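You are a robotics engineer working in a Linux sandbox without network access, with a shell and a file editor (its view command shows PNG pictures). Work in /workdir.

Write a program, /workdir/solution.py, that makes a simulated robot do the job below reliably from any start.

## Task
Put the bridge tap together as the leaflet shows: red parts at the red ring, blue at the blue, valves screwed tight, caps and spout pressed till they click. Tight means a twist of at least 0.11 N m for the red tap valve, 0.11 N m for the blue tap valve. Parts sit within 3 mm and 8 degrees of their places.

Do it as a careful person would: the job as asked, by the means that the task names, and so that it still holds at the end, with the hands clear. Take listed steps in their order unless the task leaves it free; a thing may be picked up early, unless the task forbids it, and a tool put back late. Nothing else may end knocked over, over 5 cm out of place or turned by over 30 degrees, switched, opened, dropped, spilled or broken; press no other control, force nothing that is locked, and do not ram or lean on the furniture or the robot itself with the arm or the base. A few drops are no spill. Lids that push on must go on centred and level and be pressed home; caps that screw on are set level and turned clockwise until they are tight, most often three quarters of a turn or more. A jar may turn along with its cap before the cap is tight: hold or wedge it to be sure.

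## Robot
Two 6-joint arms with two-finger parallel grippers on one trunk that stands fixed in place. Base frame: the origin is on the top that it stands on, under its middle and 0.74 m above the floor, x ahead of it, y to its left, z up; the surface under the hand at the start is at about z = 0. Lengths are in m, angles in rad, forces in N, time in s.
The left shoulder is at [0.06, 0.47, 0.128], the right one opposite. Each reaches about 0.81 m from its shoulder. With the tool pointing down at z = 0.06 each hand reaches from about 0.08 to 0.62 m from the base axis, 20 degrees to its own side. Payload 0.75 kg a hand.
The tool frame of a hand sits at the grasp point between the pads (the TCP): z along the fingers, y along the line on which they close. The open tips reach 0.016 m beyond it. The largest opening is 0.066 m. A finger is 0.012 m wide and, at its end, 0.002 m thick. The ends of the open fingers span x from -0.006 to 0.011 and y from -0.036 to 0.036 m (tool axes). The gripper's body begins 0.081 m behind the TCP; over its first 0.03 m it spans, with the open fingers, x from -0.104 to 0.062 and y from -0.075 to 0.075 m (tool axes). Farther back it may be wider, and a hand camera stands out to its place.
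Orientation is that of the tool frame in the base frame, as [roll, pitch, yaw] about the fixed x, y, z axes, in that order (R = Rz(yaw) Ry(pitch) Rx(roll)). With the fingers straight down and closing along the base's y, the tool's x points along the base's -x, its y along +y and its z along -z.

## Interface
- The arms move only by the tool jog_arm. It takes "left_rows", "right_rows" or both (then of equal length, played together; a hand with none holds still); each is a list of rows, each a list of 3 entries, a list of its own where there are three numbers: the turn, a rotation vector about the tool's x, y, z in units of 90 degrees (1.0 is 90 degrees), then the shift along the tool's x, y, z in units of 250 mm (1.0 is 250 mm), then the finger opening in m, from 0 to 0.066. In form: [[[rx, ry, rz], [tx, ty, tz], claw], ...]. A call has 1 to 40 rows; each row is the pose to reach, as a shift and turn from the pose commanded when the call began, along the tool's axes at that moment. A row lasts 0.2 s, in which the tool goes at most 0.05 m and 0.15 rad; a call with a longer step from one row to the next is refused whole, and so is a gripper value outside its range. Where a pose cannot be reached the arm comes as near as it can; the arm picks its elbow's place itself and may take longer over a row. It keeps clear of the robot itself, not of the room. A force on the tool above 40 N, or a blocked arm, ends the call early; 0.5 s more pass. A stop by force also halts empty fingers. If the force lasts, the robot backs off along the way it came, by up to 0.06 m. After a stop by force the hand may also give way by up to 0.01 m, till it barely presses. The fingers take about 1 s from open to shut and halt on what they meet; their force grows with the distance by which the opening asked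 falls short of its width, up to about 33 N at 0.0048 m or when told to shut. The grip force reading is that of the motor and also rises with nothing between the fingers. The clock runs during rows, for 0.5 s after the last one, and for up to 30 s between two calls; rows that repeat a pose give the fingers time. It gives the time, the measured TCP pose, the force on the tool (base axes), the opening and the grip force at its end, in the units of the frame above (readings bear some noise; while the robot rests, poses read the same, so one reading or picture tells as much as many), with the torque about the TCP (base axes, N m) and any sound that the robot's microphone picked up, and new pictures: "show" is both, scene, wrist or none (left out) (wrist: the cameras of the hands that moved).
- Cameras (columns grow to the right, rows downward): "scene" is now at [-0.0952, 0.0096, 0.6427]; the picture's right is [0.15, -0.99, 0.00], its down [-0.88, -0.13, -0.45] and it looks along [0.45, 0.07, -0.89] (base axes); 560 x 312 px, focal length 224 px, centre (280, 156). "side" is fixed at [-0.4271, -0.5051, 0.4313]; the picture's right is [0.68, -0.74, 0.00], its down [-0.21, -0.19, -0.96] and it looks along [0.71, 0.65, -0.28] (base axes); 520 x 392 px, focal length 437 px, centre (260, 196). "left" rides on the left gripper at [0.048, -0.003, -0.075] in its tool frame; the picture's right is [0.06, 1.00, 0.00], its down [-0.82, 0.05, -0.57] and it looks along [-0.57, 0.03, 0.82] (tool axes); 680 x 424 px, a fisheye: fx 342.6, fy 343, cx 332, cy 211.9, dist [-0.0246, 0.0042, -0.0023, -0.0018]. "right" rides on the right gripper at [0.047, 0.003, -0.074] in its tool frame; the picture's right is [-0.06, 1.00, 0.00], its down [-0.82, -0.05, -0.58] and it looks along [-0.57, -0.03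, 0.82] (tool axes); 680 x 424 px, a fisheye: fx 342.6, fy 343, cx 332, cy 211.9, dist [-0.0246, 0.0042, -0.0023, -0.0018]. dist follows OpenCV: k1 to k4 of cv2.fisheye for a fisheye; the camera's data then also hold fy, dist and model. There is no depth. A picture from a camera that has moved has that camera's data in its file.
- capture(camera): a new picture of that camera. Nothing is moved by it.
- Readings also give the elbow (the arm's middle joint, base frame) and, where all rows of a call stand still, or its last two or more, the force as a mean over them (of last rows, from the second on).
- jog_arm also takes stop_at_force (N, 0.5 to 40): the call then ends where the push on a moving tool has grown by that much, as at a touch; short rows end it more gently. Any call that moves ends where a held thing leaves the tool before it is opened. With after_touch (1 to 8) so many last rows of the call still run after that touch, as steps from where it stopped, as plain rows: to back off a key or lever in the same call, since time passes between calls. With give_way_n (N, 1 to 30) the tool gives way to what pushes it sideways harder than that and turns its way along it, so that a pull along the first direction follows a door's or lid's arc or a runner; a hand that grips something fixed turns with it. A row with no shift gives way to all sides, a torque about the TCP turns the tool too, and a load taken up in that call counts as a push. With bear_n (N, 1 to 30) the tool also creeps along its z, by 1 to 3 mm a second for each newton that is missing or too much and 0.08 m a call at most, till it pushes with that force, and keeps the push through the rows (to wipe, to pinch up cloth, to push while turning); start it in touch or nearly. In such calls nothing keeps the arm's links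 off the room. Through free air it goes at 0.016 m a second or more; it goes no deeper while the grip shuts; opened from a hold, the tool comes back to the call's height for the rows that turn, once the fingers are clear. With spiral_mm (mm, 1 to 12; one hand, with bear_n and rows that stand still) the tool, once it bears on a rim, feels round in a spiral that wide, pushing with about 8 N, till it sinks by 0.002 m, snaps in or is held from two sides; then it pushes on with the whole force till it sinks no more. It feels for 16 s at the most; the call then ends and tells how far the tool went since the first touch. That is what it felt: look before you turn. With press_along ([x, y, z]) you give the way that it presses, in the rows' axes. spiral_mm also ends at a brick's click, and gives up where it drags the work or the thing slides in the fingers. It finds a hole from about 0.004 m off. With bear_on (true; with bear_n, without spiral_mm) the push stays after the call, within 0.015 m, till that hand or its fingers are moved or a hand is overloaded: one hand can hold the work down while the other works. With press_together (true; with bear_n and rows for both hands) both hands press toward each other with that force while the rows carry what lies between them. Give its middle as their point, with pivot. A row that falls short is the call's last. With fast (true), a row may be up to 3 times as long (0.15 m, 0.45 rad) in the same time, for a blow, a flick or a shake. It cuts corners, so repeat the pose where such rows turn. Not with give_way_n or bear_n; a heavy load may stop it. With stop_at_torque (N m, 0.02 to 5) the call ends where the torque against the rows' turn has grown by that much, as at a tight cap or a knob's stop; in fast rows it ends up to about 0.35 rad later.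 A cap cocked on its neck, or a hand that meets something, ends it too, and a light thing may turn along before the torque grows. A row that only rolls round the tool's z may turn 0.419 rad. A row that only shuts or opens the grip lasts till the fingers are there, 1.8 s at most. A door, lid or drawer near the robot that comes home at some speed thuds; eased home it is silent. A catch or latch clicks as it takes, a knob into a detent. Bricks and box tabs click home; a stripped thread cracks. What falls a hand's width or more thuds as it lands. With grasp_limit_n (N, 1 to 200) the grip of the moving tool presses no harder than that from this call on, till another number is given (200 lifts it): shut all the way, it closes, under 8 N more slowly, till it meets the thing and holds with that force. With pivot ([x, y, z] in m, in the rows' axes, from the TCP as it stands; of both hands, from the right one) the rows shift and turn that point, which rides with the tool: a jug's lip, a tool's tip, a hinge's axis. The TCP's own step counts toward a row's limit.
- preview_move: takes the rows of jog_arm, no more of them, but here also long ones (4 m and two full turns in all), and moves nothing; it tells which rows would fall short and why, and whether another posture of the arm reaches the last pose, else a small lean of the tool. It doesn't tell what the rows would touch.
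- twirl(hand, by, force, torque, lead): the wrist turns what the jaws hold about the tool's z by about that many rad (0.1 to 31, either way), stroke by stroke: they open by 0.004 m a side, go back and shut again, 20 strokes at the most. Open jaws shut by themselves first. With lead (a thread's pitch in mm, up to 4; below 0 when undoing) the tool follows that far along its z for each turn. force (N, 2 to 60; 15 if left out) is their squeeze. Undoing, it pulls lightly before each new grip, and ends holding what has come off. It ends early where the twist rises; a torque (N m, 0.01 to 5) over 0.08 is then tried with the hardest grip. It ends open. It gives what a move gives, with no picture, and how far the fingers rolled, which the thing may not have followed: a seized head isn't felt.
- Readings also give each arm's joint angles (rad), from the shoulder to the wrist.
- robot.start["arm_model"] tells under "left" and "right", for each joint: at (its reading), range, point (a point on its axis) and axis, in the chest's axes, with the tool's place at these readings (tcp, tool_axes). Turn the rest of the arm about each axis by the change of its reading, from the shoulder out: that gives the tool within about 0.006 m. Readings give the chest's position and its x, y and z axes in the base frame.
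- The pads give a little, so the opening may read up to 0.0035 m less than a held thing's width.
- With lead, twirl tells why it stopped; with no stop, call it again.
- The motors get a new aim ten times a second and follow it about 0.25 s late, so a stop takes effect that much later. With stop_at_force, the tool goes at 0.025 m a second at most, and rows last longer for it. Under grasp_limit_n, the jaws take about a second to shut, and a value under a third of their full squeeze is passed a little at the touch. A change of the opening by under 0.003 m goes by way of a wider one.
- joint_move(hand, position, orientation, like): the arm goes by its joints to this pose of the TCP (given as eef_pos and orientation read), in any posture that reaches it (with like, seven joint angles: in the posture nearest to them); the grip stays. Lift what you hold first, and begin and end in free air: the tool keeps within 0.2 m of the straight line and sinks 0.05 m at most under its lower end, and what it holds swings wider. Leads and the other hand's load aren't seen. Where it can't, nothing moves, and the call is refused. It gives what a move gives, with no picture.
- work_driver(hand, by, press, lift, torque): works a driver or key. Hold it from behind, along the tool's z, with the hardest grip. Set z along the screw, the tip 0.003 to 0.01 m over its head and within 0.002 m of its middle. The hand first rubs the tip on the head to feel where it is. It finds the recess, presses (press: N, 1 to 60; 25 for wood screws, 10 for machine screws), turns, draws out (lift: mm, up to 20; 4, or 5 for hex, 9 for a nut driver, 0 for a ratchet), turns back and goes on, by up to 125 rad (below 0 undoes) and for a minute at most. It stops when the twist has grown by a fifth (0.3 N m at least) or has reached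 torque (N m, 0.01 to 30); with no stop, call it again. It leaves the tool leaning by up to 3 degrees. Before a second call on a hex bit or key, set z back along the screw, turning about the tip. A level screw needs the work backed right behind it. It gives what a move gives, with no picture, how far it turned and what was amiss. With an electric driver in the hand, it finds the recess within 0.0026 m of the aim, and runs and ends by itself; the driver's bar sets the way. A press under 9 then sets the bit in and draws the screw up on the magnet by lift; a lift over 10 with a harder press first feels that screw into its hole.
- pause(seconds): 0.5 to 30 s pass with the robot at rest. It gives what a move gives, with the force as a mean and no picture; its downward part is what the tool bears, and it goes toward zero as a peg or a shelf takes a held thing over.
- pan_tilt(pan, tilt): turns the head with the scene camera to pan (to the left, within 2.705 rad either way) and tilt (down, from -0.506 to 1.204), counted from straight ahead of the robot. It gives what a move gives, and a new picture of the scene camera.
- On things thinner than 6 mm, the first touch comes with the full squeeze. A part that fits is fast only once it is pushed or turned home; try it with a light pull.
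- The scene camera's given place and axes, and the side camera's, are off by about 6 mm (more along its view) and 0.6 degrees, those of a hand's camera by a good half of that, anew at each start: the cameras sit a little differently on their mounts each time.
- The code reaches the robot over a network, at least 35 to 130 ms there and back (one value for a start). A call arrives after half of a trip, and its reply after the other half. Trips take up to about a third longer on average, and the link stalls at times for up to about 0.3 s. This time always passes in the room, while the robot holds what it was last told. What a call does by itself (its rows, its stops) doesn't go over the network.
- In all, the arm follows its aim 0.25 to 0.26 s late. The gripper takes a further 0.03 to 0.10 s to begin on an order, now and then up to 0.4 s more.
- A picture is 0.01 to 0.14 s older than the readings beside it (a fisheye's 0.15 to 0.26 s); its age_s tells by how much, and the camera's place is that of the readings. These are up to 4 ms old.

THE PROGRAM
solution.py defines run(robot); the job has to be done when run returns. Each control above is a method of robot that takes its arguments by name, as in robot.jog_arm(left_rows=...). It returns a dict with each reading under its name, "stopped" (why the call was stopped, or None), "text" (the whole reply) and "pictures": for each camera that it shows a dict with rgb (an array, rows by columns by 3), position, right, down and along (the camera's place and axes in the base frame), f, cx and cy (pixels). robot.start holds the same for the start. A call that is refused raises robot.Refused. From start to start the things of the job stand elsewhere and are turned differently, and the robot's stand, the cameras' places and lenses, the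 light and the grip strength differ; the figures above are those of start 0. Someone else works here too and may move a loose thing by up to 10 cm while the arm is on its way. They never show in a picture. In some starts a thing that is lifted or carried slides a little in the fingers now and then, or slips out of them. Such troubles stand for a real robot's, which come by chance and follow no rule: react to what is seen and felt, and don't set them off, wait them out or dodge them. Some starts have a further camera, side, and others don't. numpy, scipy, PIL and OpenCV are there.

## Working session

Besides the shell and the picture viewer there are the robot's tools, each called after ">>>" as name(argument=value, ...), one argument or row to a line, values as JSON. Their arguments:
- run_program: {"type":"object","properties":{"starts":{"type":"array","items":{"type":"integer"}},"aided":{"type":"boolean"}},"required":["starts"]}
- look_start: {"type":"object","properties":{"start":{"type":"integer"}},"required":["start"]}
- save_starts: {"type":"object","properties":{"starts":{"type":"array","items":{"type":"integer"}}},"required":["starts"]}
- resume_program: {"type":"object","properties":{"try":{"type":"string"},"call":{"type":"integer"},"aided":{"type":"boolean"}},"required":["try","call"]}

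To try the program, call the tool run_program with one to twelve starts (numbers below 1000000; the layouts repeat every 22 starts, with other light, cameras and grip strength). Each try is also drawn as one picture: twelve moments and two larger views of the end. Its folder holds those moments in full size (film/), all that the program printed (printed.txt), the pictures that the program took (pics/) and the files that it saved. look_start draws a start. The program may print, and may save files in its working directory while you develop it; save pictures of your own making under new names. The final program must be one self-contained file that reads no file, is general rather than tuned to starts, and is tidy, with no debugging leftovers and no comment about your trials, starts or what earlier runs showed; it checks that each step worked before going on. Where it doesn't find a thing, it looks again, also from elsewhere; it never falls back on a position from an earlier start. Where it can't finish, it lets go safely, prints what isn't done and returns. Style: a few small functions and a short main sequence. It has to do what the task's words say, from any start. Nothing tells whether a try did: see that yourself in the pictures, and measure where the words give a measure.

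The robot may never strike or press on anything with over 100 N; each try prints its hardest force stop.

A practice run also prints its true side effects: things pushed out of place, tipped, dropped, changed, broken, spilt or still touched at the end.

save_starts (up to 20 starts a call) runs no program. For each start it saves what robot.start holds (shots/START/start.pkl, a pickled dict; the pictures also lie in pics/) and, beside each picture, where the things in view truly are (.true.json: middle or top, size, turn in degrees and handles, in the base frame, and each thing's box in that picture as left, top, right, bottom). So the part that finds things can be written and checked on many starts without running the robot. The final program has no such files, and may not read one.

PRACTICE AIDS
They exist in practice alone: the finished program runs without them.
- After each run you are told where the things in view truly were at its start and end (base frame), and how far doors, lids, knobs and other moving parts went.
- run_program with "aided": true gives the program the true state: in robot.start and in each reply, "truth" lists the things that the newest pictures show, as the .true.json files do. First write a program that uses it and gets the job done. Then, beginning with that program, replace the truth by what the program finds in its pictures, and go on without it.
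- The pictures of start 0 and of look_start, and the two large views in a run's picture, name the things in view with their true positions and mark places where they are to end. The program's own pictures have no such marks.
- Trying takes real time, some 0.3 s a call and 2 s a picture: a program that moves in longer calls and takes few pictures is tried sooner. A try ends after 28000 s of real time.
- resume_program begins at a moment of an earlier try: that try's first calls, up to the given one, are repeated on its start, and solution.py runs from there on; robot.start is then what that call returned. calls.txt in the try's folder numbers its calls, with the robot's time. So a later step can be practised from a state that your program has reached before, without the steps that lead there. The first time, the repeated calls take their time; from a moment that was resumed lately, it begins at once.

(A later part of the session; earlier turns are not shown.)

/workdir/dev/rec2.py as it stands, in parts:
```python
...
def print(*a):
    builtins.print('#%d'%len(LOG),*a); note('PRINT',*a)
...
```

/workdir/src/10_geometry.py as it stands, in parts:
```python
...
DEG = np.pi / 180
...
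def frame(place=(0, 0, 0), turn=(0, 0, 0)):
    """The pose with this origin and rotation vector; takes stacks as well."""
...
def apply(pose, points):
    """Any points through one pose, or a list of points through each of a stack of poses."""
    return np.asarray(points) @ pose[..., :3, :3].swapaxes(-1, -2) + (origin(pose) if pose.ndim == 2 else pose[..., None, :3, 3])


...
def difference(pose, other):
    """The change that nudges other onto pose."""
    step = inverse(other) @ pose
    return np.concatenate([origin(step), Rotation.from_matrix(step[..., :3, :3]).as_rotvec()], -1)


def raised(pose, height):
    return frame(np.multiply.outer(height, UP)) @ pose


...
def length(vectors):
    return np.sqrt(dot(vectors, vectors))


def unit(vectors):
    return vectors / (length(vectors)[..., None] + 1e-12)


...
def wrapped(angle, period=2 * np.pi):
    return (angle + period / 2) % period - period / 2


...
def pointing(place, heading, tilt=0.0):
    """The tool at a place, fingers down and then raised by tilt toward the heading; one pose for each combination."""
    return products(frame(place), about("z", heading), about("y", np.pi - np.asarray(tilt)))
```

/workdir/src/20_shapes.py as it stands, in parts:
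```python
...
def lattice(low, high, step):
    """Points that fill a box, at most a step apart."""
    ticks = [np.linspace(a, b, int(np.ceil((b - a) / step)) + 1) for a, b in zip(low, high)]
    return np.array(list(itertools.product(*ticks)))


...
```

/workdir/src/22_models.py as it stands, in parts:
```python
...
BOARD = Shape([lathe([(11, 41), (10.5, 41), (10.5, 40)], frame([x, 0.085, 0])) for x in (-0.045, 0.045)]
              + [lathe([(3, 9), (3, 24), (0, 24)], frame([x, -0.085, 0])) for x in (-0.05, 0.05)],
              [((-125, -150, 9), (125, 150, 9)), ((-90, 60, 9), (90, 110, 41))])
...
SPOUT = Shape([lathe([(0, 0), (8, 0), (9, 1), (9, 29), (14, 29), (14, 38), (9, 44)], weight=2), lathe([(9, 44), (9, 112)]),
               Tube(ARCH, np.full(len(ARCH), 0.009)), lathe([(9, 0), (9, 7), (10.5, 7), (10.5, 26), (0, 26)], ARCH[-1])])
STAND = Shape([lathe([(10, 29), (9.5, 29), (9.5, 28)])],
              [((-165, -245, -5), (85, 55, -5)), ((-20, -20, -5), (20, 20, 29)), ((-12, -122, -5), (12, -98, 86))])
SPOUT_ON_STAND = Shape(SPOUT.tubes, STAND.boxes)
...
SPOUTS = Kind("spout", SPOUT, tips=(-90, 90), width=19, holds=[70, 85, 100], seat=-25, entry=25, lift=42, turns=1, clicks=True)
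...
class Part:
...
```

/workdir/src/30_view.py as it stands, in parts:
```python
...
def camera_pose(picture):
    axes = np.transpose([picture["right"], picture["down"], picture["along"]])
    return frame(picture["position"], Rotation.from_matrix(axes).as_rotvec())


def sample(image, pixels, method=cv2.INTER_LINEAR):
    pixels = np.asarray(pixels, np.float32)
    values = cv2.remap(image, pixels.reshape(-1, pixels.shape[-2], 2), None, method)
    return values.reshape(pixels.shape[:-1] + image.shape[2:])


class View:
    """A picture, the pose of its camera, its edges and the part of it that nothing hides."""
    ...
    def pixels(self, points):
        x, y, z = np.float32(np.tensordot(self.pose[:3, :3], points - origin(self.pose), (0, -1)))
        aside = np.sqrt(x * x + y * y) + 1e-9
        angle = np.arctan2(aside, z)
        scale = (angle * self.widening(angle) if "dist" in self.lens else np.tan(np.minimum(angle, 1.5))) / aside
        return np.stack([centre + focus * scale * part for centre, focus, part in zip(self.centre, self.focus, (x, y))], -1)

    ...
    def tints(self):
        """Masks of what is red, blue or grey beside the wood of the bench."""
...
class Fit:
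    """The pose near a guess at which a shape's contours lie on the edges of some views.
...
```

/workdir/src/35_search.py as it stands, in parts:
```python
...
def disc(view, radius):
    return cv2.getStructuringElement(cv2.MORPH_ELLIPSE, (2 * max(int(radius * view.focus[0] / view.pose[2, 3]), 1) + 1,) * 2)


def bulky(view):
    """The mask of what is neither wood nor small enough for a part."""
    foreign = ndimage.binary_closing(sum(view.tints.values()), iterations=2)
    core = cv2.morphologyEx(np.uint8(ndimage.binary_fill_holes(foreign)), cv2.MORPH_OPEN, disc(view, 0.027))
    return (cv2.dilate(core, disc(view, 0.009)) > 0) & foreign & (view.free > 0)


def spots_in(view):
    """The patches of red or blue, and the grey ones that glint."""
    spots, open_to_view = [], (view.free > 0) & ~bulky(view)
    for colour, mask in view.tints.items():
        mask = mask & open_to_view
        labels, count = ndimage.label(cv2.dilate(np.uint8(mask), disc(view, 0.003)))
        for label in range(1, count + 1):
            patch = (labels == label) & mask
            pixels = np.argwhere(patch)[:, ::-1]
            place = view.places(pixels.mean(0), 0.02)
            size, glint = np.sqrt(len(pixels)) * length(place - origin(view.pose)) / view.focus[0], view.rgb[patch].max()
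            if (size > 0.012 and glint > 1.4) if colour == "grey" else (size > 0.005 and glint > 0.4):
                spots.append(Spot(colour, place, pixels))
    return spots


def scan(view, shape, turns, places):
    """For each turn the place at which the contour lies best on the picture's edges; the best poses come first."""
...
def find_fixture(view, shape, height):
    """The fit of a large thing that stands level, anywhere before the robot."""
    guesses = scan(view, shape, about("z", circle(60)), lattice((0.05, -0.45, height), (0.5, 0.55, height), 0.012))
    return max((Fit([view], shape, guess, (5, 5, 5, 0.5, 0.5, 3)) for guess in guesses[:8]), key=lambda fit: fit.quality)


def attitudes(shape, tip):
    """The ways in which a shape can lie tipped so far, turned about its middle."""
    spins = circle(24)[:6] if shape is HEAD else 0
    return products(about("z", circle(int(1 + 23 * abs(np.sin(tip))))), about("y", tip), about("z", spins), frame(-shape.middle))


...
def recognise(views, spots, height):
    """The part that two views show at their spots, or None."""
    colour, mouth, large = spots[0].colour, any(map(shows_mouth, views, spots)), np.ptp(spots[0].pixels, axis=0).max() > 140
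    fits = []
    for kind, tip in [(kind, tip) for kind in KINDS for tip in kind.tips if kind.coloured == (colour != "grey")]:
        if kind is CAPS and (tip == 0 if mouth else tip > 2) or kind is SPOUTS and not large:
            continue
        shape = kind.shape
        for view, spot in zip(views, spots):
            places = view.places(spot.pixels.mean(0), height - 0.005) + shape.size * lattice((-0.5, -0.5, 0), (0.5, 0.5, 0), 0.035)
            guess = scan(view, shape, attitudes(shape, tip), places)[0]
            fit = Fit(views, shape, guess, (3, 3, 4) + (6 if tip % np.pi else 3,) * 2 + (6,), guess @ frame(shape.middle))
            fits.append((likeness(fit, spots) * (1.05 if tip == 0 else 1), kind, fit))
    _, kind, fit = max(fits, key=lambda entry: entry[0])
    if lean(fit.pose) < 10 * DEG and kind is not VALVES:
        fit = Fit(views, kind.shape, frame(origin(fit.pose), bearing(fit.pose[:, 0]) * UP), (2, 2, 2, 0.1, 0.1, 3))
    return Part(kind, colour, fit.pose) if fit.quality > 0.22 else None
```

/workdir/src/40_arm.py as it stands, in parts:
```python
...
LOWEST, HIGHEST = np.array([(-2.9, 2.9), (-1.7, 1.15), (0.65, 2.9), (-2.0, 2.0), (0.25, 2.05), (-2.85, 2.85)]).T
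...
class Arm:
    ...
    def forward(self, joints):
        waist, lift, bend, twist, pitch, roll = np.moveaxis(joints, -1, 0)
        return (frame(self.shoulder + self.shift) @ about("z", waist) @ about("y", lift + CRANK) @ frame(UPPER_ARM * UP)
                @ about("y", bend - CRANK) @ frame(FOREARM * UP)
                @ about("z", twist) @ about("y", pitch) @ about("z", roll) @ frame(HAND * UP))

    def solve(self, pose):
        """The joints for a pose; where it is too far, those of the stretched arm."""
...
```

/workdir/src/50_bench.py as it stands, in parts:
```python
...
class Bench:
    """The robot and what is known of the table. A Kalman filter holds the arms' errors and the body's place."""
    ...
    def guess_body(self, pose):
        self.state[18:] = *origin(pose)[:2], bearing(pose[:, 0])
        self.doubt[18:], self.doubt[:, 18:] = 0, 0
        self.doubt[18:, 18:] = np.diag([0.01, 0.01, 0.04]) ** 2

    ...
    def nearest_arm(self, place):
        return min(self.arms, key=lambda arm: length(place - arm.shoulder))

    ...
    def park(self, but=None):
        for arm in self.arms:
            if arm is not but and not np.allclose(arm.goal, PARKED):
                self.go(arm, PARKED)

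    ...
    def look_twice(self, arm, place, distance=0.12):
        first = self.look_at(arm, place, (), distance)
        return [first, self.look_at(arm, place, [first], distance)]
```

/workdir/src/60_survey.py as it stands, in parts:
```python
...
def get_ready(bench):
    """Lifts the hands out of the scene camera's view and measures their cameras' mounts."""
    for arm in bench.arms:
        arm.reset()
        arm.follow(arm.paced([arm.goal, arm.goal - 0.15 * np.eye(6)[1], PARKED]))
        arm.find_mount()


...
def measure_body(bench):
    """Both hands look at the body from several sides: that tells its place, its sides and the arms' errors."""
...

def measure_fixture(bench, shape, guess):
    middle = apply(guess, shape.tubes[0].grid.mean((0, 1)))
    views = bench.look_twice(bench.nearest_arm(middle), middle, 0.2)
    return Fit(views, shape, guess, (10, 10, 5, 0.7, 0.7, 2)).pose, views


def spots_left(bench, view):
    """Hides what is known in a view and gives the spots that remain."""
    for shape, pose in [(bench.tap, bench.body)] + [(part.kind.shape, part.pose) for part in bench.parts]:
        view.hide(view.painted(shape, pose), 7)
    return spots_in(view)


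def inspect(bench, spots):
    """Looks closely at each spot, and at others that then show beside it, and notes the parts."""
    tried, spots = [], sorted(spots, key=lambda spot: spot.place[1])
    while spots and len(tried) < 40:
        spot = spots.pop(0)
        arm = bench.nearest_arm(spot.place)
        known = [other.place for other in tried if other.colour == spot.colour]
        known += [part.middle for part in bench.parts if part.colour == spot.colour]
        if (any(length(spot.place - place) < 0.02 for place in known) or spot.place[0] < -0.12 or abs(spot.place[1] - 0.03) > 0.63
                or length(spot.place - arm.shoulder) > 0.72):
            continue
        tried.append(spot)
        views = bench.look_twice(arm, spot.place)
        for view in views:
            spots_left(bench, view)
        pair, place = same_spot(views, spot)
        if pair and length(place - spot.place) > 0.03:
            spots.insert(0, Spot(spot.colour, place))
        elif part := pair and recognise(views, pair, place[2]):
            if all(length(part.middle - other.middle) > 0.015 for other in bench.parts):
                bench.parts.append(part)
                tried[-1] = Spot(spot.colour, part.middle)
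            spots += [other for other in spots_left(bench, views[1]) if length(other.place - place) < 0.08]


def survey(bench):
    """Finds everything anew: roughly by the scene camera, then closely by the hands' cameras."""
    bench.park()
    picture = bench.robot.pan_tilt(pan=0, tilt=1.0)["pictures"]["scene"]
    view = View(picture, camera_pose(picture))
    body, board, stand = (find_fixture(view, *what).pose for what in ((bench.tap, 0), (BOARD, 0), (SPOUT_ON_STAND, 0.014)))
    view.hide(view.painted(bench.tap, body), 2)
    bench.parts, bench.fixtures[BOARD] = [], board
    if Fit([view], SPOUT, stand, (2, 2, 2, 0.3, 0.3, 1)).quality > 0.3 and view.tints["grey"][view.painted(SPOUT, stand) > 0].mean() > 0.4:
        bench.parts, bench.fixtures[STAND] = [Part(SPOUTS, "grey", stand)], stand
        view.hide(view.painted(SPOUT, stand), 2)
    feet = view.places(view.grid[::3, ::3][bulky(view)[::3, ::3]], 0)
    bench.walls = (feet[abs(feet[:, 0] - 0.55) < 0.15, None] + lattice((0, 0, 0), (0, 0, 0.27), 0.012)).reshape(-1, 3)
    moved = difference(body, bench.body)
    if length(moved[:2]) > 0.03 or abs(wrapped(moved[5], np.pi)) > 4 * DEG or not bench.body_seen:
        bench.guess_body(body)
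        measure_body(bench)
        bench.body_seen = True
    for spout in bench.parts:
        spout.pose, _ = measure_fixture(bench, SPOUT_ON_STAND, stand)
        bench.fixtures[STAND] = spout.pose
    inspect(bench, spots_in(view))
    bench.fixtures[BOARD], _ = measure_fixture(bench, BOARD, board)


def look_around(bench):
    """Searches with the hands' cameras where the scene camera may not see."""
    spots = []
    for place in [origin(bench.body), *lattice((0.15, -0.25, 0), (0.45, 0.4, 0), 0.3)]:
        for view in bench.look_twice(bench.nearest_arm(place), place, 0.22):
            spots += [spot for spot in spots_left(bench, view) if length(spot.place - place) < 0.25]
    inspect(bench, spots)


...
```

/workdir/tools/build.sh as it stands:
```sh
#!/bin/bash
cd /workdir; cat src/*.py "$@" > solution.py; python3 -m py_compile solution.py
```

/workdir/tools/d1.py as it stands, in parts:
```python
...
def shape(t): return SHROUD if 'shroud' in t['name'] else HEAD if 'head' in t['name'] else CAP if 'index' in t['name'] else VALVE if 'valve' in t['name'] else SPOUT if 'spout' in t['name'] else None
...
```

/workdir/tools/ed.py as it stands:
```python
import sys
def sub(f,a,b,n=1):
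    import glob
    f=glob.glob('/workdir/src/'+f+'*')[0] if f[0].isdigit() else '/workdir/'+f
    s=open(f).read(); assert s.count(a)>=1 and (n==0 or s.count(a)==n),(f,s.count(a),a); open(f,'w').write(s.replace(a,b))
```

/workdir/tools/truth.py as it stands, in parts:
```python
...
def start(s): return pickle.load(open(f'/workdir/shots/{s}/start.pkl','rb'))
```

```bash
cd /workdir/tools; python3 - <<'E'
from ed import sub
sub('35','''    foreign = ndimage.binary_closing(sum(view.tints.values()), iterations=2)
    core = cv2.morphologyEx(np.uint8(ndimage.binary_fill_holes(foreign)), cv2.MORPH_OPEN, disc(view, 0.027))
    return (cv2.dilate(core, disc(view, 0.009)) > 0) & foreign & (view.free > 0)
''','''    foreign = ndimage.binary_fill_holes(ndimage.binary_closing(sum(view.tints.values()), iterations=2))
    core = cv2.morphologyEx(np.uint8(foreign), cv2.MORPH_OPEN, disc(view, 0.027))
    return (cv2.dilate(core, disc(view, 0.009)) > 0) & foreign
''')
sub('35','''    """The patches of red or blue, and the grey ones that glint."""
    spots, open_to_view = [], (view.free > 0) & ~bulky(view)
    for colour, mask in view.tints.items():
        mask = mask & open_to_view
''','''    """The small patches of red or blue that have the bench under them, and the grey ones that glint."""
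    spots, large = [], bulky(view)
    for colour, mask in view.tints.items():
        mask = mask & (view.free > 0) & ~(large & (colour == "grey"))
''')
sub('35','''            if (size > 0.012 and glint > 1.4) if colour == "grey" else (size > 0.005 and glint > 0.4):
''','''            feet = view.pixels(view.places(pixels.mean(0), np.array([[0], [0.03], [0.06]])) * (1, 1, 0))
            stands = not sample(np.uint8(large), feet).all()
            if (size > 0.012 and glint > 1.4) if colour == "grey" else (0.005 < size < 0.04 and glint > 0.4 and stands):
''')
sub('35','''        shape = kind.shape
        for view, spot in zip(views, spots):
            places = view.places(spot.pixels.mean(0), height - 0.005) + shape.size * lattice((-0.5, -0.5, 0), (0.5, 0.5, 0), 0.035)
            guess = scan(view, shape, attitudes(shape, tip), places)[0]
''','''        shape, turns = kind.shape, attitudes(kind.shape, tip)
        for view, spot in zip(views, spots):
            middle = view.places(spot.pixels.mean(0), max(height - 0.005, -apply(turns[0], shape.cloud)[:, 2].min()))
            guess = scan(view, shape, turns, middle + shape.size * lattice((-0.5, -0.5, 0), (0.5, 0.5, 0), 0.035))[0]
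''')
s=open('../src/60_survey.py').read()
a=s.index('def measure_fixture'); b=s.index('def spots_left')
s=s[:a]+'''def has_moved(pose, known):
    change = difference(pose, known)
    return length(change[:2]) > 0.03 or abs(wrapped(change[5], np.pi)) > 4 * DEG


def measure_fixture(bench, shape, guess):
    middle = apply(guess, shape.tubes[0].grid.mean((0, 1)))
    return Fit(bench.look_twice(bench.nearest_arm(middle), middle, 0.2), shape, guess, (10, 10, 5, 0.7, 0.7, 2))


def measure_spout(bench, spout):
    """Measures the spout's stand, and whether the spout is on it."""
    stand = measure_fixture(bench, SPOUT_ON_STAND, spout.pose)
    fit = Fit(stand.views, SPOUT, stand.pose, (1, 1, 1, 0.5, 0.5, 2))
    spout.pose, bench.fixtures[STAND] = fit.pose, stand.pose
    if fit.quality < 0.25:
        bench.parts.remove(spout)


'''+s[b:]
a=s.index('def survey'); b=s.index('def look_around')
s=s[:a]+'''def survey(bench):
    """Finds what is new or has moved: roughly by the scene camera, then closely by the hands' cameras."""
    bench.park()
    picture = bench.robot.pan_tilt(pan=0, tilt=1.0)["pictures"]["scene"]
    view = View(picture, camera_pose(picture))
    feet = view.places(view.grid[::3, ::3][bulky(view)[::3, ::3]], 0)
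    bench.walls = (feet[abs(feet[:, 0] - 0.55) < 0.15, None] + lattice((0, 0, 0), (0, 0, 0.27), 0.012)).reshape(-1, 3)
    body, board, stand = (find_fixture(view, *what).pose for what in ((bench.tap, 0), (BOARD, 0), (SPOUT_ON_STAND, 0.014)))
    first, spout = not bench.fixtures, Part(SPOUTS, "grey", stand)
    if first:
        bench.parts, bench.fixtures = [spout], {BOARD: board, STAND: stand}
    if has_moved(body, bench.body) or not bench.body_seen:
        bench.guess_body(body)
        measure_body(bench)
        bench.body_seen = True
    if first:
        measure_spout(bench, spout)
    if first or has_moved(board, bench.fixtures[BOARD]):
        bench.fixtures[BOARD] = measure_fixture(bench, BOARD, board).pose
    inspect(bench, spots_left(bench, view))


'''+s[b:]
s=s.replace("if pair and length(place - spot.place) > 0.03:","if pair and length((place - spot.place)[:2]) > 0.04:")
open('../src/60_survey.py','w').write(s)
E
cd ..; cat > dev/x21.py <<'E'


def probe(bench, n):
    rng=np.random.default_rng(int(abs(bench.arms[0].robot.start['left_eef_pos'][0])*1e4)); R=[]; KEEP['prev']=R
    bench.park()
    while len(R)<n:
        arm=bench.arms[rng.integers(2)]; mast=rng.random()<.3
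        a=rng.uniform(-1.9,1.9); r=rng.uniform(.07,.2) if mast else rng.uniform(.09,.26)
        p=np.array([r*np.cos(a),r*np.sin(a),rng.uniform(.012,.15 if mast else .06)])+(0 if mast else arm.shoulder*(1,1,0))
        pose=pointing(p,rng.uniform(0,6.3),rng.uniform(-.3,1.))[0]
        j=arm.solve(pose)
        if not(((j>LOWEST)&(j<HIGHEST+.2*np.eye(6)[2])).all()): continue
        j1=arm.solve(raised(pose,.15)) if not mast else arm.solve(frame(unit(p*(1,1,0))*.15)@raised(pose,.05))
        if not(((j1>LOWEST)&(j1<HIGHEST+.2*np.eye(6)[2])).all()): continue
        path=np.r_[np.linspace(arm.goal,j1,11)[1:],np.linspace(j1,j,31)[1:]]
        aims=frame(-arm.shift)@arm.forward(path); claw=float(rng.uniform(.02,.066))
        rows=[[(s[3:]/(np.pi/2)).tolist(),(s[:3]/.25).tolist(),claw] for s in difference(aims,arm.aim)]
        try: t=bench.robot.r.preview_move(**{arm.name+'_rows':rows})['text']
        except bench.robot.Refused as e: t='REFUSED '+str(e)
        R.append((arm.name,path,claw,t))
def main(robot):
    bench=Bench(robot); get_ready(bench); survey(bench); KEEP['parts']=[(p.kind.name,p.colour,p.pose) for p in bench.parts]; KEEP['walls']=bench.walls[bench.walls[:,2]==0]
    print([p.colour[0]+p.kind.name for p in bench.parts]); probe(bench,60)
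MAXCALLS=200
E
tools/build.sh dev/rec2.py dev/x21.py; (timeout 1500 top -b -d 30 -w 150 -c > /tmp/top.txt &)
```

```text
(no output)
```

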